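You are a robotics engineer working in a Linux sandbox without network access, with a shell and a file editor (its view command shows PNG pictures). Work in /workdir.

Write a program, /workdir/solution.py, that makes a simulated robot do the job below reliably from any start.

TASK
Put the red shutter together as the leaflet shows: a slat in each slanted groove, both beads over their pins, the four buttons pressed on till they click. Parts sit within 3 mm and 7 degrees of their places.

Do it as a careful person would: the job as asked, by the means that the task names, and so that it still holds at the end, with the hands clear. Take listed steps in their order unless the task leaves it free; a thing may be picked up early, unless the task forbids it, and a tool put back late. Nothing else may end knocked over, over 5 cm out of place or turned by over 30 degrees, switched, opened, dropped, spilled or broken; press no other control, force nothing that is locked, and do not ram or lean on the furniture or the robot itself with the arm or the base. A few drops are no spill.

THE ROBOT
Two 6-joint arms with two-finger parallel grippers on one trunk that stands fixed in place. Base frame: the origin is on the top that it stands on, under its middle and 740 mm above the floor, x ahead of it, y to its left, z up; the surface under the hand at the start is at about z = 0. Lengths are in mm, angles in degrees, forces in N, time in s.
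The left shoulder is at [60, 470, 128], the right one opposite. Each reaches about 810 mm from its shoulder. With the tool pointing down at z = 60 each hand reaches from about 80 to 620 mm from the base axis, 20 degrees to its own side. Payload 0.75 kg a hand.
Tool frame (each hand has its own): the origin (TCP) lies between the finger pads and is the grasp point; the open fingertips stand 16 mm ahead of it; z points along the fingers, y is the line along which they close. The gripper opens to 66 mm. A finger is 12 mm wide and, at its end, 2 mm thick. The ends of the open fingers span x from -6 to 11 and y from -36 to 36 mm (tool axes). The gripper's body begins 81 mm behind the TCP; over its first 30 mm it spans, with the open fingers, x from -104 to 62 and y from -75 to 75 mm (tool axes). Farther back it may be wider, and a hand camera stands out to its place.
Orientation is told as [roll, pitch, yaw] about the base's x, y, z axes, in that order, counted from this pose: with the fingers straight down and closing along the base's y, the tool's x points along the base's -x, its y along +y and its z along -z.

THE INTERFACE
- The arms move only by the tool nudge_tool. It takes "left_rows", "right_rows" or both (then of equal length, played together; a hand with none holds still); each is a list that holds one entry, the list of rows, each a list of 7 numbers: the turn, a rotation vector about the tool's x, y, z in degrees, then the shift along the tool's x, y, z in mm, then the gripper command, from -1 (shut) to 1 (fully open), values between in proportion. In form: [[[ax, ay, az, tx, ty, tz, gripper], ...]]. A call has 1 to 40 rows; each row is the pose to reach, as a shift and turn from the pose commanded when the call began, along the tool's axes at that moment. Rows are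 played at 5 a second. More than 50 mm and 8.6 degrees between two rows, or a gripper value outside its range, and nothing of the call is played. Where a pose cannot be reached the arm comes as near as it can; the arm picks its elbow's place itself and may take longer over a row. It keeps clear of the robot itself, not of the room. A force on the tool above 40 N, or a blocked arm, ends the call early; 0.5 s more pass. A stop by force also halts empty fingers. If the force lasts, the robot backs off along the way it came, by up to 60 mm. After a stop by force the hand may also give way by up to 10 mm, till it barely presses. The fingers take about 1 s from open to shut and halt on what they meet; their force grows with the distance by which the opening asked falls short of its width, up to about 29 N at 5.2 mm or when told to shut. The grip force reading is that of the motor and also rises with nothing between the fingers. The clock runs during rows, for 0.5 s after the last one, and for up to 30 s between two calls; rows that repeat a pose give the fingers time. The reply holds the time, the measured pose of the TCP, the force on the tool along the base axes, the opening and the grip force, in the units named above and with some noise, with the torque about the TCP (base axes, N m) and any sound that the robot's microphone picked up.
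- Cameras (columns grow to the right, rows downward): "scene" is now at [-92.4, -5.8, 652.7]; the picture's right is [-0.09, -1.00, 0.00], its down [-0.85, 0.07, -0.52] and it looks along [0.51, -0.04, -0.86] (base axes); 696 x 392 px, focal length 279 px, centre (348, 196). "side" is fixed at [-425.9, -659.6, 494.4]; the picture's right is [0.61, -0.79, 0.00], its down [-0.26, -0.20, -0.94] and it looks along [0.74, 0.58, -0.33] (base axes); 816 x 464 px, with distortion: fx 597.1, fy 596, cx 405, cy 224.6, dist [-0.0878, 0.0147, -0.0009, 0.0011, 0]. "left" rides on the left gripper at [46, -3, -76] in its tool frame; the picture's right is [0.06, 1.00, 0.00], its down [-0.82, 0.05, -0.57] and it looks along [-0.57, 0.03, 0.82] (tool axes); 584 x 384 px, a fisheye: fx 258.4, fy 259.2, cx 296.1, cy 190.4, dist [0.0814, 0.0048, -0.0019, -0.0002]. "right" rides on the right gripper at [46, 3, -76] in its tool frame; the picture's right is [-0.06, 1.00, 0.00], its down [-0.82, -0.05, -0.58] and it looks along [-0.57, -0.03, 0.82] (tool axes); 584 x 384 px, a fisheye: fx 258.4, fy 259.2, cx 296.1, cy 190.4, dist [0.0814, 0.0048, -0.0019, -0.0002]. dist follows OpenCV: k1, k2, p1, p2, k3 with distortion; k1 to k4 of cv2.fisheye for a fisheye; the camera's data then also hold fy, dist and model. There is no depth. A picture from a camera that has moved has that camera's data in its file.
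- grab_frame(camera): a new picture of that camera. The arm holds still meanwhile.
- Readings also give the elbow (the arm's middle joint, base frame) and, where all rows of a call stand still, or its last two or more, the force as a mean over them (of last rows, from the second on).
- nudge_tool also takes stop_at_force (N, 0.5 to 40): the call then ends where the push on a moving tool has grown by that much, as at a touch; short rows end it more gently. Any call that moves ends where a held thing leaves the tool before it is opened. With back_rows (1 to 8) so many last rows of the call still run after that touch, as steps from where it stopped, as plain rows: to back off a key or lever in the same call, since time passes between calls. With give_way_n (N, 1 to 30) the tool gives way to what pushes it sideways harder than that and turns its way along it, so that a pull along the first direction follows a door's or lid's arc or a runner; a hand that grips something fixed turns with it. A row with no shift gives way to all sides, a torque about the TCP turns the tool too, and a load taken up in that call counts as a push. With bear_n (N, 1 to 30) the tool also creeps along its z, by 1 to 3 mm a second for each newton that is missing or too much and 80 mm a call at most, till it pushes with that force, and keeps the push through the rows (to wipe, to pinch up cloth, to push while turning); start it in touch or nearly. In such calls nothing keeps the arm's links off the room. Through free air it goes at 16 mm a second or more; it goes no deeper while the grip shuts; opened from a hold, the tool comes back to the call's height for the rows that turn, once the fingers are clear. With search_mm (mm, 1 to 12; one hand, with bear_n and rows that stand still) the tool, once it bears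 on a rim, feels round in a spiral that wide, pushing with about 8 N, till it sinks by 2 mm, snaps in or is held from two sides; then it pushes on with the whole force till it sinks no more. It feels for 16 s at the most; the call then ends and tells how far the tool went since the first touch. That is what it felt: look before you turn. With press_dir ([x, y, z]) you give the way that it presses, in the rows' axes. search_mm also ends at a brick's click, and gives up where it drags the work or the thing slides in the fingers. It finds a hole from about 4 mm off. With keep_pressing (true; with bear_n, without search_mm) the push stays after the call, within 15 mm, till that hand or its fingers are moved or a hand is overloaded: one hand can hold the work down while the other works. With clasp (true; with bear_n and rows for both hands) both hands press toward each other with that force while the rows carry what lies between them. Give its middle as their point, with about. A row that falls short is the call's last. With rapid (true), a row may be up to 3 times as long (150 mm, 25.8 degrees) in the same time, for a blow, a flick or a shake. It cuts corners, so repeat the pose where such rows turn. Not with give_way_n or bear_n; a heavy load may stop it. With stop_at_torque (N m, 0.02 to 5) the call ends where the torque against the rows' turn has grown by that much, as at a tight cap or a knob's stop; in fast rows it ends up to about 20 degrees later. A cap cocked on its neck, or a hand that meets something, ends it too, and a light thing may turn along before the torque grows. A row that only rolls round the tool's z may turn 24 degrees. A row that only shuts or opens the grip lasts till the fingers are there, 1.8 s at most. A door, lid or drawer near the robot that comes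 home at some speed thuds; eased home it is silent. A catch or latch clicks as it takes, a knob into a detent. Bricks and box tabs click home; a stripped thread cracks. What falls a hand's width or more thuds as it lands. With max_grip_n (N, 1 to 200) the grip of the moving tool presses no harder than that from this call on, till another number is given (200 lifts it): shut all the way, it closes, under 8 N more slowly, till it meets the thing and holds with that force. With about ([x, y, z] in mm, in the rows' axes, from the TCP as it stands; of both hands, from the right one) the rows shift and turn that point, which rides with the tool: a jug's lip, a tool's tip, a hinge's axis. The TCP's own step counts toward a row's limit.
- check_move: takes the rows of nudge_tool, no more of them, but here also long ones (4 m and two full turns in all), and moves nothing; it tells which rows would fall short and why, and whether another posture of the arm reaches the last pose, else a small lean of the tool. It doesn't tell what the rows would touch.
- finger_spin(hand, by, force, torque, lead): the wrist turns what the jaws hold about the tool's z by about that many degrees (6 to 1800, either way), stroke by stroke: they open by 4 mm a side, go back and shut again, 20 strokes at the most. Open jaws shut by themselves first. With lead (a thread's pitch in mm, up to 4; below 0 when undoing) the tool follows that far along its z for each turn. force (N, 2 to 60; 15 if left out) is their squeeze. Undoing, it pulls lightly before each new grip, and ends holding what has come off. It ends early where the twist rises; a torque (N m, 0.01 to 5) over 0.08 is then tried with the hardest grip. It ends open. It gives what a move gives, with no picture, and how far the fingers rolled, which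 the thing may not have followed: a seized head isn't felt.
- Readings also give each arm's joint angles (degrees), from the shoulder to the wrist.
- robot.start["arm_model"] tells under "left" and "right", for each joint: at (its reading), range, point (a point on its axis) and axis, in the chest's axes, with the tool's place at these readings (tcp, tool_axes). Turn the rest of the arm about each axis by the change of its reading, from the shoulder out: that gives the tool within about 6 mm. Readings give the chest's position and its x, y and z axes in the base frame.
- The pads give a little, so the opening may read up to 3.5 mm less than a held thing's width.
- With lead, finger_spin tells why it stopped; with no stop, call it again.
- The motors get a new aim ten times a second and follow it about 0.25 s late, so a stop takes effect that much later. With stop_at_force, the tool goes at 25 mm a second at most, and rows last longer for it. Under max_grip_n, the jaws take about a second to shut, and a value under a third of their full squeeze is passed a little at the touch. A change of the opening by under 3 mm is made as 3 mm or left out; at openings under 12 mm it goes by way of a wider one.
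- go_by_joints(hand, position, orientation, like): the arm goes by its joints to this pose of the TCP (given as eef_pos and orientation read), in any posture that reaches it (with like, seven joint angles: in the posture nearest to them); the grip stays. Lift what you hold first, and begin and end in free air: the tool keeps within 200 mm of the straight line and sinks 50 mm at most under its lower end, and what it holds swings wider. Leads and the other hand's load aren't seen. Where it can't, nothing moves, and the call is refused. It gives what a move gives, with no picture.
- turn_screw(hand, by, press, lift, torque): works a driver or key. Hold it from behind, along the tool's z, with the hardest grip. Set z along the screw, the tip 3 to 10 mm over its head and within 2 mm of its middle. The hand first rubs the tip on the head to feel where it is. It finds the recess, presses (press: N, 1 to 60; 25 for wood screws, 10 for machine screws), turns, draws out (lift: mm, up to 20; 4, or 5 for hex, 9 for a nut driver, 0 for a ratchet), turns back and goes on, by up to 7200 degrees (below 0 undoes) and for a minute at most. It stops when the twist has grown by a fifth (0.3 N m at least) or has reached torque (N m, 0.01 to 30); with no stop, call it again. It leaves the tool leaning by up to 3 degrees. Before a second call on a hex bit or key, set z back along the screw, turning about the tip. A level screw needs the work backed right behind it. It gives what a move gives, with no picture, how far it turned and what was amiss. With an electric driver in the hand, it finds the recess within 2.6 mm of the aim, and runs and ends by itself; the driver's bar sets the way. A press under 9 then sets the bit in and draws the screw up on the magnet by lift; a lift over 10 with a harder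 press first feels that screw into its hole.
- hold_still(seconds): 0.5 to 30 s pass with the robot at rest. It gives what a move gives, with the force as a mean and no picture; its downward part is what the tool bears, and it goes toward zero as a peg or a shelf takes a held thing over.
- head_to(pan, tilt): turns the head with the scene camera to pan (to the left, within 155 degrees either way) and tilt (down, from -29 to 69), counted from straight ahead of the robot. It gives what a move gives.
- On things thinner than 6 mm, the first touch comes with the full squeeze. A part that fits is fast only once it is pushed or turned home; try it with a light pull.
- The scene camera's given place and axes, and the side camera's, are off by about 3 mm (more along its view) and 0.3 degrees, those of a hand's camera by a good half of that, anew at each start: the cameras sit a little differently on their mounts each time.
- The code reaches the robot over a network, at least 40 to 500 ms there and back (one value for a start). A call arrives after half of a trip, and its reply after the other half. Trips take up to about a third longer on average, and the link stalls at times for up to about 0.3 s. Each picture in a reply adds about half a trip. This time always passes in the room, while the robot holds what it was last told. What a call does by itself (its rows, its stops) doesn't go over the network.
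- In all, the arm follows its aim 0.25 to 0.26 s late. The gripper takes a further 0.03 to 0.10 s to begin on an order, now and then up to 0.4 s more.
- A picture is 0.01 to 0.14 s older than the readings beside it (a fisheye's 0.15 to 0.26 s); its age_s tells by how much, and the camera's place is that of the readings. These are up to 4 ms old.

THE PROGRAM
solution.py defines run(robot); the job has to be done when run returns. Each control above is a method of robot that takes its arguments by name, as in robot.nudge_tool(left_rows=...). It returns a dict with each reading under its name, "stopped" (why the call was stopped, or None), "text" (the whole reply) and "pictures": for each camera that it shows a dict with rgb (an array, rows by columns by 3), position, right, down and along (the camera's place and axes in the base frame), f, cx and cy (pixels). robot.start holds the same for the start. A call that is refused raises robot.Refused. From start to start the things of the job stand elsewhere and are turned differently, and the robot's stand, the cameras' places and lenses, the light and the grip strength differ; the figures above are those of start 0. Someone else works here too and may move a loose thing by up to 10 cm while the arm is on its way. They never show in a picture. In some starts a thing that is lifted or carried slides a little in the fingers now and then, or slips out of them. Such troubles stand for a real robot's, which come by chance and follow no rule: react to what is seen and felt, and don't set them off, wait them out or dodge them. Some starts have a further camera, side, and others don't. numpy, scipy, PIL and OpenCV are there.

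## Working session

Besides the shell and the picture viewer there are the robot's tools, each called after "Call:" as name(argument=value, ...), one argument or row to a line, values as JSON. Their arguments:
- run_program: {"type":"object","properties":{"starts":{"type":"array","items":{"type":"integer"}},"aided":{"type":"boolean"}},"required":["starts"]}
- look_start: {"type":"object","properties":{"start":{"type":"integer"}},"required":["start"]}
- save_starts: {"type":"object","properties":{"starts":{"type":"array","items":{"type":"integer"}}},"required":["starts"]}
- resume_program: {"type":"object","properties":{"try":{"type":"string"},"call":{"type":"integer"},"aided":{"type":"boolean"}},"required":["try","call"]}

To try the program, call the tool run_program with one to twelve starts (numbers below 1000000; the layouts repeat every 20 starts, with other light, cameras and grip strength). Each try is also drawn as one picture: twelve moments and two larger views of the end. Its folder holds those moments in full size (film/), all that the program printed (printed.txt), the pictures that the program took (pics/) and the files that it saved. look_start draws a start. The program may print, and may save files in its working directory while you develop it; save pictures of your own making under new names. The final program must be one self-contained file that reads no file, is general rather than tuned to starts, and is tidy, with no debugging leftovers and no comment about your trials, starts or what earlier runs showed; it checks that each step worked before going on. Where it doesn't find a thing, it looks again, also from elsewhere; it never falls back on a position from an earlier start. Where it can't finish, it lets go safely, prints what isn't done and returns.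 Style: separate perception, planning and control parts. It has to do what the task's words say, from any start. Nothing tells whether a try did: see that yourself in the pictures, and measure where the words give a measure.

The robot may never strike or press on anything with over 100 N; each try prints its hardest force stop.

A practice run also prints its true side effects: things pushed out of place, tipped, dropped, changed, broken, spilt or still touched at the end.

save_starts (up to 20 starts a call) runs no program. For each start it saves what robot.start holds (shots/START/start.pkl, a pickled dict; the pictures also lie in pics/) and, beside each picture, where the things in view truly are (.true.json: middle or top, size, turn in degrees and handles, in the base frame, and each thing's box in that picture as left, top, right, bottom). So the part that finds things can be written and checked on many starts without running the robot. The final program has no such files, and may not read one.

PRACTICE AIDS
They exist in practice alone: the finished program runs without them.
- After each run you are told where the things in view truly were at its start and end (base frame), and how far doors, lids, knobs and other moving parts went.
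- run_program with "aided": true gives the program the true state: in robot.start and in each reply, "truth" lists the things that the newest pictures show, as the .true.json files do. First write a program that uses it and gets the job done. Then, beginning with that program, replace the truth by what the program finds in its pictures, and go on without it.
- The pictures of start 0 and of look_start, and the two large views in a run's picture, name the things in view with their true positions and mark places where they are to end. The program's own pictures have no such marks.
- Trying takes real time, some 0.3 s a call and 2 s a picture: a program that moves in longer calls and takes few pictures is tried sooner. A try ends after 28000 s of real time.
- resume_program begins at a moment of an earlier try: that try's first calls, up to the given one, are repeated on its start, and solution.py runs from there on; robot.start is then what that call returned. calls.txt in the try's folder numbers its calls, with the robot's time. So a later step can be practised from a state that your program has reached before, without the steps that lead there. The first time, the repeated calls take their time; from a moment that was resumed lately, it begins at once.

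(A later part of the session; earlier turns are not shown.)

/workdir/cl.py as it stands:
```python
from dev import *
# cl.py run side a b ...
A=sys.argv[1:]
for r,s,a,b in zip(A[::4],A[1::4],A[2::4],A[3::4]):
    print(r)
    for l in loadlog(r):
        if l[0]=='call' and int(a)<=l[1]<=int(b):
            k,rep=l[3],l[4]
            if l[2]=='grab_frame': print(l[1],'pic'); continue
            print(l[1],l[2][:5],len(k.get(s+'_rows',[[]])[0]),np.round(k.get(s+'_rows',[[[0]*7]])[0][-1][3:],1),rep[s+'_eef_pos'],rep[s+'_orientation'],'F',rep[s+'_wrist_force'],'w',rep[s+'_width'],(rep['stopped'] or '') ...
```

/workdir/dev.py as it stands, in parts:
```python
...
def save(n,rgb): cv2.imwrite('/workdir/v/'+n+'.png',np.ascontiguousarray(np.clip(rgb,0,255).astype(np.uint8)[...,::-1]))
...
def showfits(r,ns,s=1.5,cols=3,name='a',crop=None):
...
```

```bash
cd /workdir && for d in runs/030_*; do echo -n "${d:9} "; grep -A6 "TAKE bead" $d/log.txt | grep -v "Setback" | awk '/TAKE/{t=1; printf "| %s ", $(NF-2)} /held d/&&t{sub(/.*held d /,""); sub(/\].*/,"]"); printf "%s ",$0} /stage/&&t{sub(/.* d \[/,"["); sub(/\].*/,"]"); printf "%s ",$0; t=0}' | tr -s ' '; echo; done; python3 cl.py 030_start40 right 117 125 030_start41 right 72 80
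```

```text
start40 | left | left | left [-0.6 -0.6 -1.2 -0. 0.1 0.4] [ 0.3 0.1 0.4 -0. -0. -0.1] | right [ 1.4 -0.1 -0.2 -0. 0.6 -0. ] [ 0.1 -0. 0.1 0. 0.1 0. ] | right 
start41 | right [ 0.5 -0. -0.4 0. 0. -0. ] [ 0.1 -0. -0.3 0. -0. 0. ] | left [-0.5 -0.3 -0.8 -0. 0.1 0.3] [ 0.2 0.1 0.1 0. 0.1 -0. ] | right 
start42 | left [ 0.2 1.1 -1.2 -0. 0.2 -0.7] [ 0.3 -0.1 0.1 -0. -0.1 0.1] | right [ 0.2 0.2 -0.7 0. 0.3 -0.2] [-0. -0.1 0.1 0. 0. 0. ] | right 
start43 | right [ 0.8 0.2 -0.7 0. 0.6 -0.2] [ 0. -0.1 0.2 -0. 0.3 0.1] | left [-1.3 2.5 -0.9 -0. 0.4 -1.6] [-0.3 -1.2 -2.3 -0. -1.6 0.8] 
start44 | right [ 0.5 -0.2 -0.3 -0. 0.4 -0. ] [ 0.1 0. -0.2 -0. 0.2 -0. ] | left [-1.1 1.2 -0.5 -0. -0. -0.8] [ 0.3 -0.1 -0. 0. 0.1 0.1] 
start45 | right [-0.1 -0.1 -0.7 0. 0.2 0. ] [ 0.1 0.1 -0.7 0. -0.4 -0.1] | left [ 0.2 1.6 -1.1 -0. 0.7 -0.9] [ 0.1 -0.7 -1.7 -0. -1. 0.4] 
start46 | right [ 0.2 0.2 -0.6 0. 0.3 -0.3] [ 0.1 -0.1 0.2 0. 0.2 0.1] | left [ 0.2 0.1 3.9 -0.2 3.5 0. ] [ 0.1 -0.1 -0.1 0. 0. 0. ] | right 
start47 | right [-0.2 -0.8 -0.9 -0. 0.1 0.5] [ 0.3 0. -0. 0. 0.1 -0. ] | right [-0.1 -1.2 -0.6 0. 0.2 0.8] [-0. 0.4 2.9 -0.6 2. -0.2] | right 
start48 | left [-0.7 -1.5 0.3 0. -0.1 1. ] [ 0.1 0.1 -0.7 0.2 0. -0.1] | left [-0.4 1.2 -1.1 -0. 0.2 -0.7] [ 0.3 -0.3 -0.1 -0. 0. 0.2] | right 
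start49 | left [-0.5 0.7 0.8 -0. -0. -0.5] [ 0.2 -0.1 -0.4 0.3 0.2 0. ] | right [-0.2 0.1 -0.8 -0. 0.1 -0.1] [ 0.1 -0. 0.2 0. 0.1 0. ] | right 
start50 | right [ 0.1 -0.1 -0.3 0. 0. 0. ] [-0.1 -0. -0. 0. 0.1 0. ] | right [-0.3 0.1 -0.5 0. 0.3 -0.1] [-0.1 -0.1 0.4 0. 0.3 0.1] | right 
start51 | right [ 0.8 0. -0.9 -0. 0.4 -0.1] [ 0.3 0. -0.2 0. 0.1 0. ] | left [-0.6 -0.9 -0.1 0. -0.1 0.7] [ 0.3 0.2 -0. 0. 0. -0.1] | right 
030_start40
117 nudge 9 [ -4.7  -3.4 -62.8  -1. ] [357.6, -256.0, 88.2] [-3.3, -0.8, 22.7] F [-0.2, 0.3, -5.9] w 5.9 
118 nudge 12 [-74.5 194.6  -5.5  -1. ] [356.6, -45.1, 96.7] [27.7, -1.4, 0.7] F [0.3, 1.3, 4.0] w 5.9 
119 pic
120 nudge 9 [-2.4  6.5 15.7 -1. ] [355.8, -36.8, 82.8] [27.9, -1.6, 1.1] F [-5.1, -6.0, 0.5] w 5.9 
121 nudge 6 [ 0.2  0.2  4.5 -1. ] [357.9, -33.7, 81.0] [28.1, -1.7, 1.0] F [-5.9, -7.0, 1.4] w 5.9 
122 nudge 6 [ 1.7 -2.6  6.  -1. ] [357.0, -30.7, 76.4] [28.3, -1.8, 1.4] F [-3.3, -4.8, 1.7] w 5.9 
123 nudge 7 [ -1.7   0.5 -35.4  -1. ] [356.0, -44.1, 94.2] [27.6, -1.3, 1.0] F [6.6, 7.8, -3.2] w 5.9 
124 pic
125 nudge 7 [-0.5 16.8 26.8 -1. ] [357.2, -22.1, 88.8] [27.7, -0.9, 1.0] F [-5.9, -8.3, -1.1] w 5.9 
030_start41
72 nudge 12 [-41.3 204.4  -9.7  -1. ] [357.7, -213.5, 97.6] [28.4, 0.5, 1.2] F [0.8, -0.6, 3.2] w 5.9 
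73 pic
74 nudge 11 [ 1.   2.2 26.8 -1. ] [357.1, -199.5, 76.4] [28.6, 0.4, 1.5] F [-1.1, -2.7, 7.1] w 5.9 
75 nudge 6 [-2.4  2.4  3.1 -1. ] [359.1, -196.7, 76.1] [29.2, 0.0, 1.3] F [-4.4, -5.7, 7.6] w 5.9 
76 nudge 6 [ -2.    3.8 -28.5  -1. ] [356.7, -205.6, 88.3] [28.5, 0.6, 1.6] F [1.1, 1.2, -5.4] w 5.9 
77 pic
78 nudge 7 [ 7.2  8.5 29.4 -1. ] [354.3, -184.2, 79.7] [29.4, -5.1, -1.3] F [1.5, -0.3, 3.7] w 5.9 
79 nudge 8 [-0.8  2.8 14.7 -1. ] [355.5, -176.5, 66.5] [29.7, -5.1, -1.5] F [-0.9, -1.9, 3.2] w 5.9 
80 pic
```

```bash
cd /workdir && sed -n '/c112 p35/,/seated/p' runs/030_start40/log.txt | cut -c1-150; python3 -c "
from dev import *
showfits('030_start40',[37,38,39,40,41],2,5,'b',(200,0,400,384)); showfits('030_start41',[26,27,28],2,3,'c',(200,0,400,384))
save('a',np.hstack([cv2.imread('v/b.png')[:,:1200,::-1],cv2.imread('v/c.png')[:,:,::-1]]))"
```

```text
c112 p35 TAKE slat [ 383. -237.   24.] -> [  0. -10.  32.] right 0 t=251
   p37 held d [ 0.2 -0.1  6.8  0.1 -0.1 -0.1] 76/0.86/0.86 83/0.93/0.95 
   stand d 6.8 calls 5 F [-3.3, -4.8, 1.7]
   p38 held d [-0.1 -0.1 -0.6 -0.2 -0.6 -0.4] 71/0.68/0.93 
   above [-0.1 -0.8 47.  -0.2  0.1  0.1] right
   p39 stage [ 0.9 -0.5 32.5  0.4 -2.3 -0.1] F [-6.2, -7.1, -0.1] d [-0.5  0.3 -1.1 -0.5 -2.1  0.4] 81/0.93/0.93 
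   MISS
Setback: a slat missed its seat.
   p40 held d [-0.   0.1 -0.1  0.  -0.1 -0.1] 81/0.92/0.93 
   stand d -5.9 calls 5 F [-4.0, -4.4, 2.5]
   p41 held d [ 0.1  0.1  0.3  0.   0.5 -0.2] 82/0.93/0.94 
   above [ 0.  -0.6 47.7 -0.2  0.   0.2] right
   p42 stage [-0.2  0.4 31.3 -0.  -0.  -0.2] F [-5.5, -5.5, 0.8] d [-0.  -0.1  0.  -0.   0.   0.1] 80/0.92 
   p43 stage [ 0.2  0.1 17.9  0.1 -0.   0. ] F [-4.3, -5.7, 0.3] d [ 0. -0. -0. -0. -0. -0.] 78/0.92 
   last [ 0.2  0.1 17.9  0.1 -0.   0. ] F [-4.3, -5.7, 0.3]
   p44 seated -0.9 421/0.94 68/0.97
```

View /workdir/v/a.png

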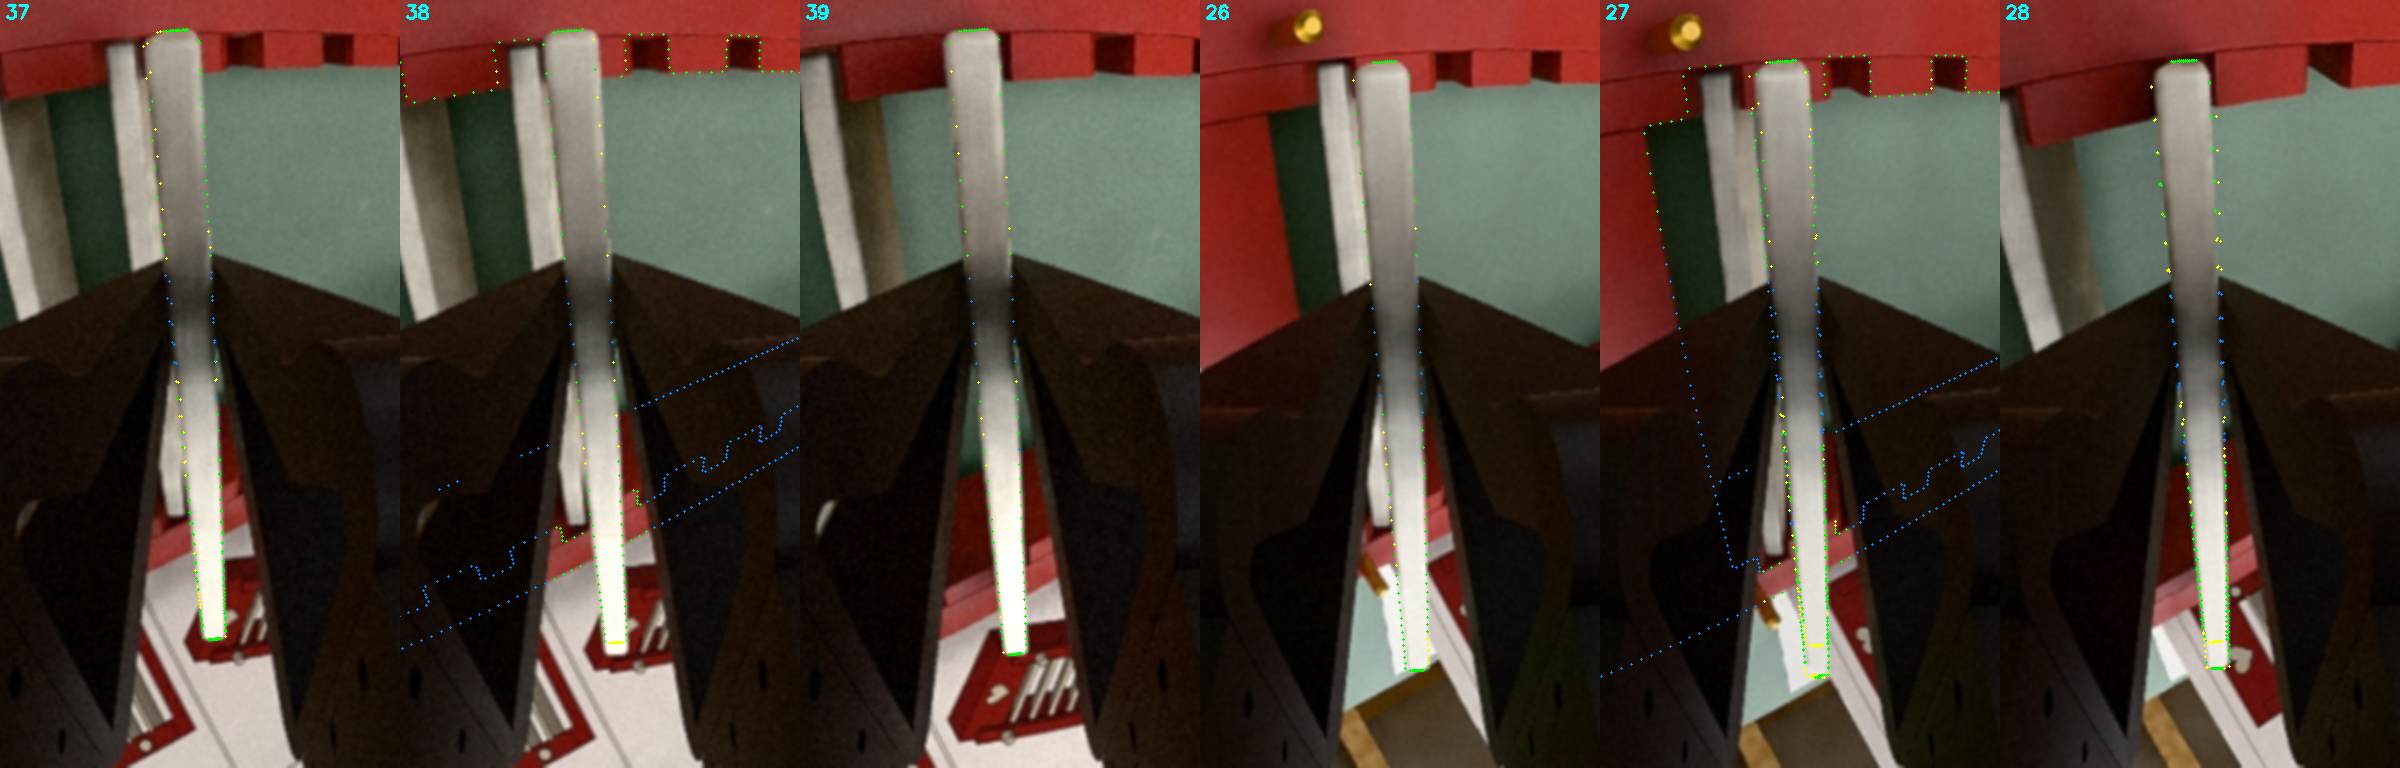

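```bash
cd /workdir && ls && wc -l src/*.py && cat mk.sh && cat hooks.py
```

```text
bak
base_dev.py
bt.py
cl.py
dev.py
dry.py
e1.py
e2.py
e3.py
e4.py
ed.py
exp1.py
exp10.py
exp11.py
exp12.py
exp13.py
exp14.py
exp15.py
exp15a.py
exp2.py
exp3.py
exp4.py
exp5.py
exp6.py
exp7.py
exp8.py
exp9.py
geo.py
hooks.py
kin1.py
meas1.py
meas2.py
mk.sh
mkres.py
off.py
pics
plot.py
replay.py
res.py
runs
sheet.py
shots
smoke.py
solution.py
src
start0
t1.py
t10.py
t11.py
t12.py
t13.py
t14.py
t15.py
t16.py
t17.py
t18.py
t19.py
t2.py
t20.py
t21.py
t22.py
t23.py
t24.py
t25.py
t26.py
t27.py
t28.py
t29.py
t3.py
t30.py
t31.py
t32.py
t33.py
t34.py
t35.py
t36.py
t37.py
t38.py
t4.py
t40.py
t41.py
t42.py
t43.py
t44.py
t45.py
t46.py
t47.py
t48.py
t49.py
t5.py
t50.py
t51.py
t52.py
t53.py
t54.py
t55.py
t56.py
t57.py
t58.py
t6.py
t7.py
t8.py
t9.py
truth.py
v
    9 src/00_head.py
  126 src/a_geometry.py
   41 src/b_parts.py
  203 src/c_vision.py
   48 src/d_shapes.py
   94 src/d_x_search.py
  205 src/d_y_bench.py
  148 src/e_kinematics.py
  137 src/f_planning.py
  188 src/f_z_plans.py
  168 src/g_arm.py
  384 src/h_job.py
 1751 total
#!/bin/sh
# dev build: mk.sh [extra files...]
cd /workdir; cat src/*.py hooks.py "$@" > solution.py; echo "SETBACKS=${SB:-6}" >> solution.py; python3 -c "import ast;ast.parse(open('solution.py').read())"

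# ---- dev hooks
import pickle,time,traceback
np.set_printoptions(precision=2,suppress=True,linewidth=200)
LOG=[]
import builtins
_TXT=open('log.txt','w')
def print(*a):
    builtins.print(*a,file=_TXT,flush=True)
    if str(a[0]).startswith(('Giving','Not done','Traceback','The ','Setback')): builtins.print(*a)
def note(*a): LOG.append(a)
_call=Link.call
def call(self,name,**k):
    self.n=getattr(self,'n',0)+1
    r=_call(self,name,**k)
    extra=[l for l in r['text'].split('\n') if not l.startswith(('clock','left_','right_','chest','head pan','stops so far','stopped')) and 'joints allow' not in l] if name!='grab_frame' else []
    if extra or r.get('stopped'): print('  [%d]'%self.n,name,(r.get('stopped') or '')[:150],' | '.join(extra)[:200])
    note('call',self.n,name,k,{a:b for a,b in r.items() if a not in('pictures','text')}); return r
Link.call=call
_pic=Link.picture
def picture(self,camera):
    v=_pic(self,camera); self.p=getattr(self,'p',-1)+1; v.n=self.p; note('pic',v.n,self.n); v.camera=camera; return v
Link.picture=picture
_fit=fit_shape
def fit_shape(view,shape,seen,spread,reaches=(8,5,3,2),pivot=None,blockers=()):
    f=_fit(view,shape,seen,spread,reaches,pivot,blockers)
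    name=[k for k,v in globals().items() if v is shape and k.endswith('SHAPE')]
    rec=('fit',getattr(view,'n',-1),getattr(view,'camera','scene'),name[0] if name else '?',seen,spread,reaches,pivot,[(b.place,2*b.half) for b in blockers],f.seen,f.count,f.share,view.place.copy(),getattr(view,'joints',None),f.covariance)
    f.rec=rec
    return f
_fit_in=fit_in
LAST={}
def fit_in(view,shape,place,*a,**k):
    f=_fit_in(view,shape,place,*a,**k); LOG.append(f.rec+(place,)); LAST.setdefault('fits',[]).append('%d/%.2f'%(f.count,f.share)+('/%.2f'%f.fair)*bool(f.fair!=f.share)); return f
def fits(): return ' '.join(LAST.pop('fits',[])[:6])
_learn=Friction.learn
def learn(self,loads,way,lead):
    note('land',id(self),loads,way,lead,self.lead(loads,way)); _learn(self,loads,way,lead)
Friction.learn=learn
def six(t): return np.r_[t[:3,3],turn_of(t)].round(1)
def wrap(cls,name,before=None,after=None):
    f=getattr(cls,name)
    def g(self,*a,**k):
        s=before(self,*a,**k) if before else None
        r=f(self,*a,**k)
        if after: after(self,r,s,*a,**k)
        return r
    setattr(cls,name,g)
def pn(link): return 'c%d p%d'%(getattr(link,'n',0),getattr(link,'p',-1))
wrap(Job,'take',lambda J,part,seat,way: print(pn(J.link),'TAKE',part.form,part.place[:3,3].round(),'->',seat[:3,3].round(),way.arm.side,way.lean,'t=%.0f'%J.link.reading['clock']))
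wrap(Job,'look_for',lambda J,*a: fits(),lambda J,r,s,forms,point,*a: print(pn(J.link),'look',*forms,point.round(),'lacking',J.bench.lacking(forms[0].split()[-1])))
wrap(Job,'pass_slat',lambda J,g: print(pn(J.link),' PASS'))
wrap(Job,'set_down',lambda J,*a: print(pn(J.link),' SET DOWN'))
def _a(J,r,s,arm,place,fitting):
    LAST['place']=place=lifted(place,-fitting.above); print('   above',six(inv(place)@arm.place()@arm.held),arm.side)
wrap(Job,'line_up',None,_a)
def _a(J,r,s,arm,seat):
    place=LAST.pop('place'); note('lower',arm.part.kind,arm.side,r)
    print('   last',six(inv(place)@arm.place()@arm.held),'F',arm.value('wrist_force')) if r else print('   MISS')
wrap(Job,'insert',lambda *a: LAST.pop('place',0),_a)
def _a(J,r,s,arm,place): print('   stand d',gap(s[0],arm.held)[2].round(1),'calls',J.link.n-s[1],'F',arm.value('wrist_force'))
wrap(Job,'stand',lambda J,arm,*a: (arm.held,J.link.n),_a)
def _b(B,arm,view,*a): fits(); return arm.held
def _a(B,r,s,arm,view,*a):
    d=gap(s,arm.held).round(1)
    if 'place' in LAST: print('   p%d stage'%view.n,six(inv(LAST['place'])@arm.place()@arm.held),'F',arm.value('wrist_force'),'d',d,fits(),'' if r else 'NOFIT')
    else: print('   p%d held d'%view.n,d,fits(),'' if r else 'NOFIT')
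wrap(Bench,'see_held',_b,_a)
wrap(Bench,'see_frame',lambda *a: fits(),lambda B,r,s,arm,view: print('   p%d NOFRAME'%view.n,fits()) if r is B.frame and B.free_seats('bead') else None)
wrap(Bench,'see_seated',lambda *a: fits(),lambda B,r,s,arm,view,part: print('   p%d seated'%view.n,None if r is None else round(r,1),fits()))
_off=Bench.see_offered
def see_offered(view,place):
    fits(); r=_off(view,place); print('   p%d offered'%view.n,'NOFIT' if r is place else six(inv(place)@r),fits()); return r
Bench.see_offered=staticmethod(see_offered)
def _a(A,r,s,point,force): print('   push',norm(force),A.value('eef_pos'),A.value('wrist_force'))
wrap(Arm,'push',None,_a)
def dump(): pickle.dump(LOG,open('log.pkl','wb'))
_run=run
def run(robot):
    t=time.time(); c=time.process_time()
    try: (go if 'go' in globals() else _run)(robot)
    except Exception: print(traceback.format_exc()[-1200:])
    finally: dump(); print('END real %.0f cpu %.0f'%(time.time()-t,time.process_time()-c))

# ---- snapshots
SNAPS=[]; SIGHT=[]
wrap(Calibration,'learn_grip',lambda C,arm,seen: SIGHT.append((arm.side,seen)))
wrap(Calibration,'learn_frame',lambda C,arm,joints,fit: SIGHT.append((arm.side,joints,fit.seen,fit.covariance)))
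def seat_index(p): return next((i for i,s in enumerate(SEATS[p.kind]) if s is p.seat),None)
def snapshot(J,*a):
    B=J.bench; ix=lambda p: None if p is None else B.parts.index(p)
    SNAPS.append(copy.deepcopy(dict(n=J.link.n,p=J.link.p,frame=B.frame,leaflet=(B.leaflet.place,2*B.leaflet.half),first=B.calibration.first_frame,values=B.calibration.values,sight=list(SIGHT),
      parts=[(p.form,p.place,seat_index(p),p.seated) for p in B.parts],stands=[(0,b.place,2*b.half) for b in B.stands],
      arms=[(a.aim,a.aim_known,a.opening,ix(a.part),a.held,a.friction.factors,a.friction.doubt) for a in J.arms],
      tries=J.tries,misses=J.misses,unchecked=J.unchecked and (J.arms.index(J.unchecked[0]),ix(J.unchecked[1]),J.unchecked[2]),trail=J.trail,clicked=J.link.clicked,
      reading={k:v for k,v in J.link.reading.items() if k not in('pictures','text','truth')})))
wrap(Job,'advance',snapshot)
def restore(robot,start,S):
    now=robot.start
    class R:
        Refused=robot.Refused
        def __getattr__(s,k): return getattr(robot,k)
    r=R(); r.start=start; J=Job(r); B=J.bench
    J.link.reading.update(S['reading']); J.link.n=0; J.link.p=-1; J.link.clicked=S['clicked']
    B.frame=S['frame']; B.leaflet=Box(*S['leaflet']); C=B.calibration=Calibration(J.arms,S['first']); C.values=S['values']
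    real=C.learn; C.learn=lambda arm,m: C.sightings.append([arm,m,None])
    for s in S['sight']:
        arm=J.arms[s[0]=='right']
        C.learn_grip(arm,s[1]) if len(s)==2 else C.learn_frame(arm,s[1],Fit(s[2],s[3]))
    del C.learn
    for a in J.arms: a.chain=C.chain(a,C.values)
    for kind,place,seat,seated in S['parts']:
        p=Part(kind,place); p.seat=None if seat is None else SEATS[p.kind][seat]; p.seated=seated; B.parts.append(p)
    B.stands=[b for k,p,s in S['stands'] for b in ([c.moved(lifted(p,14)) for c in STANDS['slat']] if abs(s[0]-124)<.1 else [Box(p,s)])]
    for a,(aim,known,op,part,held,f,d) in zip(J.arms,S['arms']):
        a.aim,a.aim_known,a.opening,a.part,a.held=aim,known,op,None if part is None else B.parts[part],held; a.friction.factors,a.friction.doubt=f,d
    u=S['unchecked']; J.unchecked=u and (J.arms[u[0]],B.parts[u[1]],u[2]); J.trail=S['trail']; J.tries=S.get('tries',0); J.misses=S.get('misses',0)
    return J
def slim(start):
    s=dict(start); s['pictures']={k:{**v,'rgb':np.zeros((8,8,3),np.uint8)} for k,v in start['pictures'].items()}; s.pop('truth',0); return s
_init=Job.__init__
def __init__(J,robot): _init(J,robot); LAST['start']=slim(robot.start)
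Job.__init__=__init__
def dump(): pickle.dump(LOG,open('log.pkl','wb')); pickle.dump((LAST.get('start'),SNAPS),open('snaps.pkl','wb'))
def carry_on(J):
    J.prepare=lambda: None
    try: J.assemble()
    except (Blocked,GiveUp) as t: print(f"Giving up: {t}.")
    J.withdraw(); J.report()
```

```bash
cd /workdir && sed -n 1,620p src/h_job.py
```

```text
class Fitting:
    """How a kind of part is lowered into its seat.

    ends: the points of it that go in first; within: how well they have to be lined up, and above: how high over the
    seat; stages: the heights that it is lowered to, each with the height that its ends have to get below there;
    tries: how often one grip is tried; aim: a shift along the part; aside: how far from the seat it is looked at,
    toward the frame's middle and toward the shoulder; stands: its height over the seat where it can be stood there."""

    def __init__(self, ends, within, above, stages, tries, aim, aside, stands=None):
        self.ends, self.within, self.above, self.stages = np.array(ends, float), within, above, stages
        self.tries, self.aim, self.aside, self.stands = tries, aim, np.array([*aside, 0.0]), stands

    def offsets(self, place, part):
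        return apply(inv(place) @ part, self.ends) - self.ends


FITTINGS = {"slat": Fitting([(79, 0, -18), (-79, 0, -18)], (0.5, 1.2, 2), 47, [(31, 35.5), (18, 24)], 3, -0.3, (0, 16.5), 41.8),
            "bead": Fitting([(130, 0, 0), (-130, 0, 0)], (0.7, 0.7, 2), 25, [(13, 17.5), (2, 10)], 3, -0.5, (50, 0)),
            "button": Fitting([(0, 0, -8)], (0.45, 0.45, 2), 14, [(1.5, 5.2)], 1, -0.5, (0, 31), 0)}
TRIES = [(0, 0, 0), (0, 0, 0), (-1, 0, 0), (0, -0.7, 0), (1, 0, 0), (-1, 0.7, 0)]       # shifts of the aim, try by try
PRESSES = [(0, 0, 0), (0.2, 0, 0), (-0.2, 0, 0), (0, 0.2, 0), (0, -0.2, 0), (0, 0, 0)]      # sideways shares of a push
SETBACKS, STEPS = 25, 120           # so many at the most before the job is given up


class Job:
    """The steps of the leaflet."""

    def __init__(self, robot):
        self.link = Link(robot)
        self.arms = [Arm(self.link, side) for side in ("left", "right")]
        self.bench = Bench(View(robot.start["pictures"]["scene"]), self.arms)
        self.planner = Planner(self.bench)
        self.misses = 0             # how often the part in hand has missed its seat
        self.tries = 0              # how often it has been tried in its present grip, or checked since it was let go
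        self.trail = None           # where a part was lost that has not been looked for yet
        self.unchecked = None       # the arm, the part and the tool's pose of a release that has not been checked yet
        self.doubts = []            # parts that could not be brought home

    # ---- moves

    def travel(self, arm, path, **options):
        done = arm.follow(path, **options)
        self.check_grip(arm)
        return done

    def go(self, arm, target):
        """Takes an arm to a pose or a posture, round whatever is in the way."""
        goal = arm.chain.posture(target) if np.shape(target) == (4, 4) else target
        if goal is None:
            raise Blocked("a pose is out of reach")
        if np.abs(arm.joints() - goal).max() < 1:
            return
        if not arm.aim_known:
            arm.renew_aim()
        if not self.travel(arm, self.planner.space(arm).route(arm.joints(), goal, [self.planner.rest(arm)])):
            raise Blocked("an arm was stopped on its way")

    def straight(self, arm, *targets, pace=10.0, **options):
        path, space = [arm.joints()], self.planner.space(arm)
        for target in targets:
            leg = space.line(path[-1], target)
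            if leg is None:
                raise Blocked("a pose is out of reach")
            path += leg[1:]
        return self.travel(arm, path, pace=pace, **options)

    def park(self, arm):
        self.go(arm, self.planner.rest(arm))

    # ---- getting ready, and finding things

    def gaze(self, pan, tilt):
        self.link.call("head_to", pan=pan, tilt=tilt)

    def prepare(self):
        view, gazes = View(self.link.robot.start["pictures"]["scene"]), [(0, 62), (20, 52), (-20, 52), (0, 45)]
        while not self.bench.find_frame(view):
            if not gazes:
                raise GiveUp("the frame is not to be seen")
            self.gaze(*gazes.pop(0))
            view = self.link.picture("scene")
        self.gaze(0, 62)
        for arm in self.arms:
            self.park(arm)
        self.bench.find_frame(self.link.picture("scene"))
        for arm in self.arms:
            self.calibrate(arm)
            self.park(arm)
        self.survey(SEATS)

    def calibrate(self, arm):
        side = np.sign(arm.chain.shoulder[1])
        for x, y, z, roll, pitch, yaw in ((-50, 130, 190, 0, 0, -30), (-70, 90, 130, -25, 0, 0), (-80, 140, 140, 0, -25, -80),
                                          (-20, 170, 130, 10, 20, 10), (-130, 110, 140, -15, -20, -20)):
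            tool = self.bench.frame @ tool_pose((x, side * y, z), (side * roll, pitch, side * yaw))
            if self.planner.space(arm).allows(tool, 25) is not None:
                self.go(arm, tool)
                self.bench.see_frame(arm, arm.look())

    def survey(self, forms):
        """Looks for the parts that are not accounted for: with the scene camera, then closely with a hand's."""
        for arm in self.arms:
            self.park(arm)
        scene = self.link.picture("scene")
        for form in forms:
            kind, visited = kind_of(form), []
            for hint in self.bench.hints(scene, form) if self.bench.lacking(kind) else []:
                point = hint.place[:3, 3]
                if not self.bench.lacking(kind) or len(visited) > COUNTS[kind] // 2 + 4:
                    break
                if self.bench.is_new(hint) and all(norm(point - p) > 50 for p in visited):
                    visited.append(point)
                    self.look_for([form], point, hint.place[:3, 0 if kind == "bead" else 1])

    def look_for(self, forms, point, across=Y):
        try:
            arm, posture = self.planner.viewpoint(point, across)
            self.park(self.planner.other(arm))
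            arm.opening = WIDE
            self.go(arm, posture)
        except Blocked:
            return
        view = arm.look()
        for form in forms:
            self.bench.find(arm, view, form, point)

    def search(self, kind):
        """Looks where a part was lost, then over the whole table from afar, then patch by patch."""
        trail, self.trail = self.trail, None
        if trail is not None:
            self.look_for(FORMS[kind], trail * [1, 1, 0])
        if self.bench.lacking(kind):
            self.survey(FORMS[kind])
        for x, y in itertools.product((60, 260, 460), range(-450, 451, 180)):
            if not self.bench.loose(kind):
                self.look_for(FORMS[kind], np.array([x, y, 0.0]))
        if not self.bench.loose(kind):
            raise GiveUp(f"a {kind} is not to be found")

    def lose(self, part, near, why):
        self.bench.forget(part, near)
        self.trail = near
        raise Blocked(f"a {part.kind} {why}")

    # ---- taking a part

    def check_grip(self, arm):
        if arm.part and not arm.holds(arm.part.form):
            part, arm.part = arm.part, None
            self.lose(part, (arm.place() @ arm.held)[:3, 3], "is not in the fingers")

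    def take(self, part, seat, way):
        arm, held = way.arm, hold(part.form, way.lean)
        self.park(self.planner.other(arm))
        part.place, part.seat = part.place @ way.spin, seat
        arm.opening = OPENINGS[part.form]
        self.planner.failed.append(part.place @ inv(held))
        for _ in range(4):
            before = part.place
            self.go(arm, backed(before @ inv(held)))
            if not self.bench.see_loose(arm, arm.look(), part):
                self.lose(part, before[:3, 3], "is not where it was")
            if norm(gap(before, part.place)[:3]) < 8:
                break
        tool = self.planner.failed[-1] = part.place @ inv(held)
        self.straight(arm, backed(tool, 26), tool)
        arm.grip(0)
        gripped = inv(arm.place()) @ part.place
        if norm(gripped[:3, 3] - held[:3, 3]) > 8 or not arm.holds(part.form):
            self.release(arm, OPENINGS[part.form], -LOOK_FROM * tool[:3, 2])
            self.lose(part, part.place[:3, 3], "was not gripped")
        self.planner.failed.pop()
        arm.part, arm.held, self.tries = part, from_axes(held[:3, :3], gripped[:3, 3] * [1, 0, 1]), 0
        self.straight(arm, backed(arm.place(), LOOK_FROM))

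    def release(self, arm, opening, away):
        """Opens the fingers and draws them back by this shift."""
        arm.part = None
        arm.grip(opening)
        self.straight(arm, shifted(arm.place(), away))

    def pass_slat(self, giver):
        taker, part, held = self.planner.other(giver), giver.part, hold("slat", 0)
        place, turn = self.planner.meeting(giver)
        self.go(giver, place @ inv(giver.held))
        place = giver.place() @ giver.held @ turn
        taker.opening = 40
        self.go(taker, backed(place @ inv(held)))
        self.straight(taker, self.bench.see_offered(taker.look(), place) @ inv(held))
        taker.grip(0)
        if not taker.holds("slat"):
            self.release(taker, 40, -LOOK_FROM * taker.place()[:3, 2])
            raise Blocked("the other hand missed the slat")
        part.form, taker.part, taker.held, self.tries = "slat", part, held, 0
        self.release(giver, giver.width() + 26, -LOOK_FROM * giver.place()[:3, 2])
        self.park(giver)

    def set_down(self, arm, seat=None):
        part = arm.part
        part.place = self.planner.free_spot(arm, seat)
        self.stand(arm, part.place)
        self.straight(arm, part.place @ inv(arm.held), free=False)
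        self.release(arm, OPENINGS[part.form], Z * LOOK_FROM)

    def let_go(self, arm):
        """Lowers the held part onto whatever is under it and opens the fingers."""
        opening, height = OPENINGS[arm.part.form], (arm.place() @ arm.held)[2, 3]
        self.straight(arm, shifted(arm.place(), -Z * height), free=False, stop_at_force=15)
        self.release(arm, opening, Z * LOOK_FROM)

    def stand(self, arm, place):
        """Lowers the held part till it stands firmly at this place, which levels it and tells how high it is held."""
        self.go(arm, lifted(place, 25) @ inv(arm.held))
        if arm.part.form == "slat":
            self.bench.see_held(arm, arm.look(), CARRIED)
        for depth in (1, 5.5, 10):
            self.straight(arm, lifted(place, -depth) @ inv(arm.held), pace=4, free=False)
            height = ((arm.place() @ arm.held)[2, 3] - place[2, 3]) / place[2, 2]
            if height + depth > 4:
                arm.held = lifted(arm.held, -height)
                return

    # ---- putting a part in its place

    def deliver(self, arm):
        """Puts the held part in its seat, or gets it into another grip."""
        self.check_grip(arm)
        part = arm.part
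        self.park(self.planner.other(arm))
        self.tries += 1
        way = self.tries <= FITTINGS[part.kind].tries and self.planner.delivery(arm)
        if not way and part.kind == "slat":
            self.pass_slat(arm)
        elif not way:
            self.set_down(arm, part.seat)
        elif self.insert(arm, part.seat @ way.spin):
            part.place, part.seated = self.bench.frame @ part.seat, True
            self.unchecked, self.tries = (arm, part, arm.place()), 0
            self.release(arm, RELEASES[part.kind], part.place[:3, 2] * 45)
        else:
            self.misses += 1
            raise Blocked(f"a {part.kind} missed its seat")

    def sight(self, arm, seat, fitting):
        """Beside the seat, makes out how the part is held and how the frame lies; gives the seat's pose as seen from there."""
        beside = self.bench.frame @ pose(fitting.aside * np.sign([-seat[0, 3], arm.chain.shoulder[1], 0])) @ seat
        if fitting.stands is None:
            self.go(arm, lifted(beside, fitting.above + 9) @ inv(arm.held))
        else:
            self.stand(arm, lifted(beside, fitting.stands))
            self.straight(arm, lifted(beside, fitting.above + 9) @ inv(arm.held), free=False)
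        view = arm.look()
        frame = self.bench.see_frame(arm, view)
        self.bench.see_held(arm, view)
        return frame @ seat

    def line_up(self, arm, place, fitting):
        self.straight(arm, lifted(place, 8) @ inv(arm.held), place @ inv(arm.held))
        for _ in range(4):
            if (np.abs(fitting.offsets(place, arm.place() @ arm.held)) < fitting.within).all():
                return
            self.straight(arm, place @ inv(arm.held))

    def insert(self, arm, seat):
        """Lowers the held part into its seat, or takes it up again if it misses. Tells whether it went in."""
        fitting, self.link.clicked = FITTINGS[arm.part.kind], False
        place = self.sight(arm, seat, fitting) @ pose(X * fitting.aim + TRIES[self.misses % len(TRIES)])
        self.line_up(arm, lifted(place, fitting.above), fitting)
        for height, limit in fitting.stages:
            self.straight(arm, lifted(place, height) @ inv(arm.held), pace=4, free=False)
            unseen = not self.bench.see_held(arm, arm.look()) and arm.part.kind == "slat"
            heights = fitting.offsets(place, arm.place() @ arm.held)[:, 2]
            if unseen or heights.max() > limit:
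                self.straight(arm, shifted(arm.place(), place[:3, 2] * (fitting.above + 9 - heights.min())), free=False)
                return False
        self.misses = 0
        return True

    def press(self, arm, part, tool, forces):
        """Presses on a part's top with the shut fingertips, turned as in that pose, harder and harder till it clicks."""
        up, height = part.place[:3, 2], SIZES[part.kind][2]
        tip = apply(tool, (2 - np.clip(40 * tool[:3, 0] @ up, -5, 5), 0, 16))
        top = part.place[:3, 3] + up * height / 2
        arm.grip(0)
        self.straight(arm, shifted(tool, top - tip + up * height), shifted(tool, top - tip + up * 5))
        self.straight(arm, shifted(tool, top - tip), pace=3, free=False)
        touch, aside = apply(inv(arm.place()), top), PRESSES[(self.tries - 1) % len(PRESSES)]
        for force in forces:
            slid = norm(np.cross(apply(arm.place(), touch) - top, up))
            if self.link.clicked or slid > 4 or not arm.push(top, force * (aside - up)):
                break
        self.straight(arm, shifted(arm.place(), up * 40), free=False)

    def inspect(self, arm, part, tool):
        """How high a part stands in its seat, as seen from over where it was let go; or None."""
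        for height in (45, 90, 25):
            if arm.chain.posture(shifted(tool, part.place[:3, 2] * height)) is not None:
                self.go(arm, shifted(tool, part.place[:3, 2] * height))
                arm.grip(WIDE)
                off = self.bench.see_seated(arm, arm.look(), part)
                if off is not None:
                    return off
        return None

    def settle(self, arm, part, tool):
        """Sees that a part which was let go is in its seat, and presses it home if need be."""
        self.tries += 1
        if self.tries > len(PRESSES):
            self.doubts.append(part)
        elif part.kind == "slat":
            height = self.inspect(arm, part, tool)
            if height is None and self.tries > 1:
                self.doubts.append(part)
            elif height is None or height > 3.5:
                self.press(arm, part, tool, (5, 10))
                raise Blocked("a slat had to be pushed home")
        elif part.kind == "button" and not self.link.clicked:
            self.press(arm, part, tool, (7, 12, 17, 22, 26, 29))
            if not self.link.clicked and self.inspect(arm, part, tool) is None and self.tries > 1:
                self.unchecked = None
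                self.lose(part, part.place[:3, 3], "is not on its pin")
            if not self.link.clicked:
                raise Blocked("a button did not click")
        self.unchecked = None

    # ---- the whole job

    def advance(self, kind):
        holder = next((arm for arm in self.arms if arm.part), None)
        if holder:
            self.deliver(holder)
        elif self.unchecked:
            self.settle(*self.unchecked)
        elif self.trail is not None or not self.bench.loose(kind):
            self.search(kind)
        else:
            seats, part = self.bench.free_seats(kind), self.bench.loose(kind)[0]
            choice = self.planner.choose(kind, seats[:1] if kind == "slat" else seats)
            if choice is None:
                self.lose(part, part.place[:3, 3], "is out of reach")
            self.take(*choice)

    def assemble(self):
        self.prepare()
        setbacks = 0
        for _ in range(STEPS):
            kinds = [kind for kind in SEATS if self.bench.free_seats(kind)]
            if not kinds and not self.unchecked:
                return
            try:
                self.advance(kinds[0] if kinds else None)
            except Blocked as setback:
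                print(f"Setback: {setback}.")
                setbacks += 1
                if setbacks > SETBACKS:
                    break
        raise GiveUp("too much went wrong")

    def withdraw(self):
        """Sets down what is held and takes the hands clear."""
        for step, arm in itertools.product((self.set_down, self.park, self.let_go, self.park), self.arms):
            try:
                if arm.part or step == self.park:
                    step(arm)
            except Blocked as trouble:
                print(f"The {arm.side} arm could not withdraw: {trouble}.")

    def report(self):
        for kind in SEATS:
            if self.bench.free_seats(kind):
                print(f"Not done: {len(self.bench.free_seats(kind))} of {COUNTS[kind]} {kind}s are not in place.")
        for part in self.doubts + ([self.unchecked[1]] if self.unchecked else []):
            print(f"Not done: a {part.kind} is not known to be home.")


def run(robot):
    job = Job(robot)
    try:
        job.assemble()
    except (Blocked, GiveUp) as trouble:
        print(f"Giving up: {trouble}.")
    job.withdraw()
    job.report()
```

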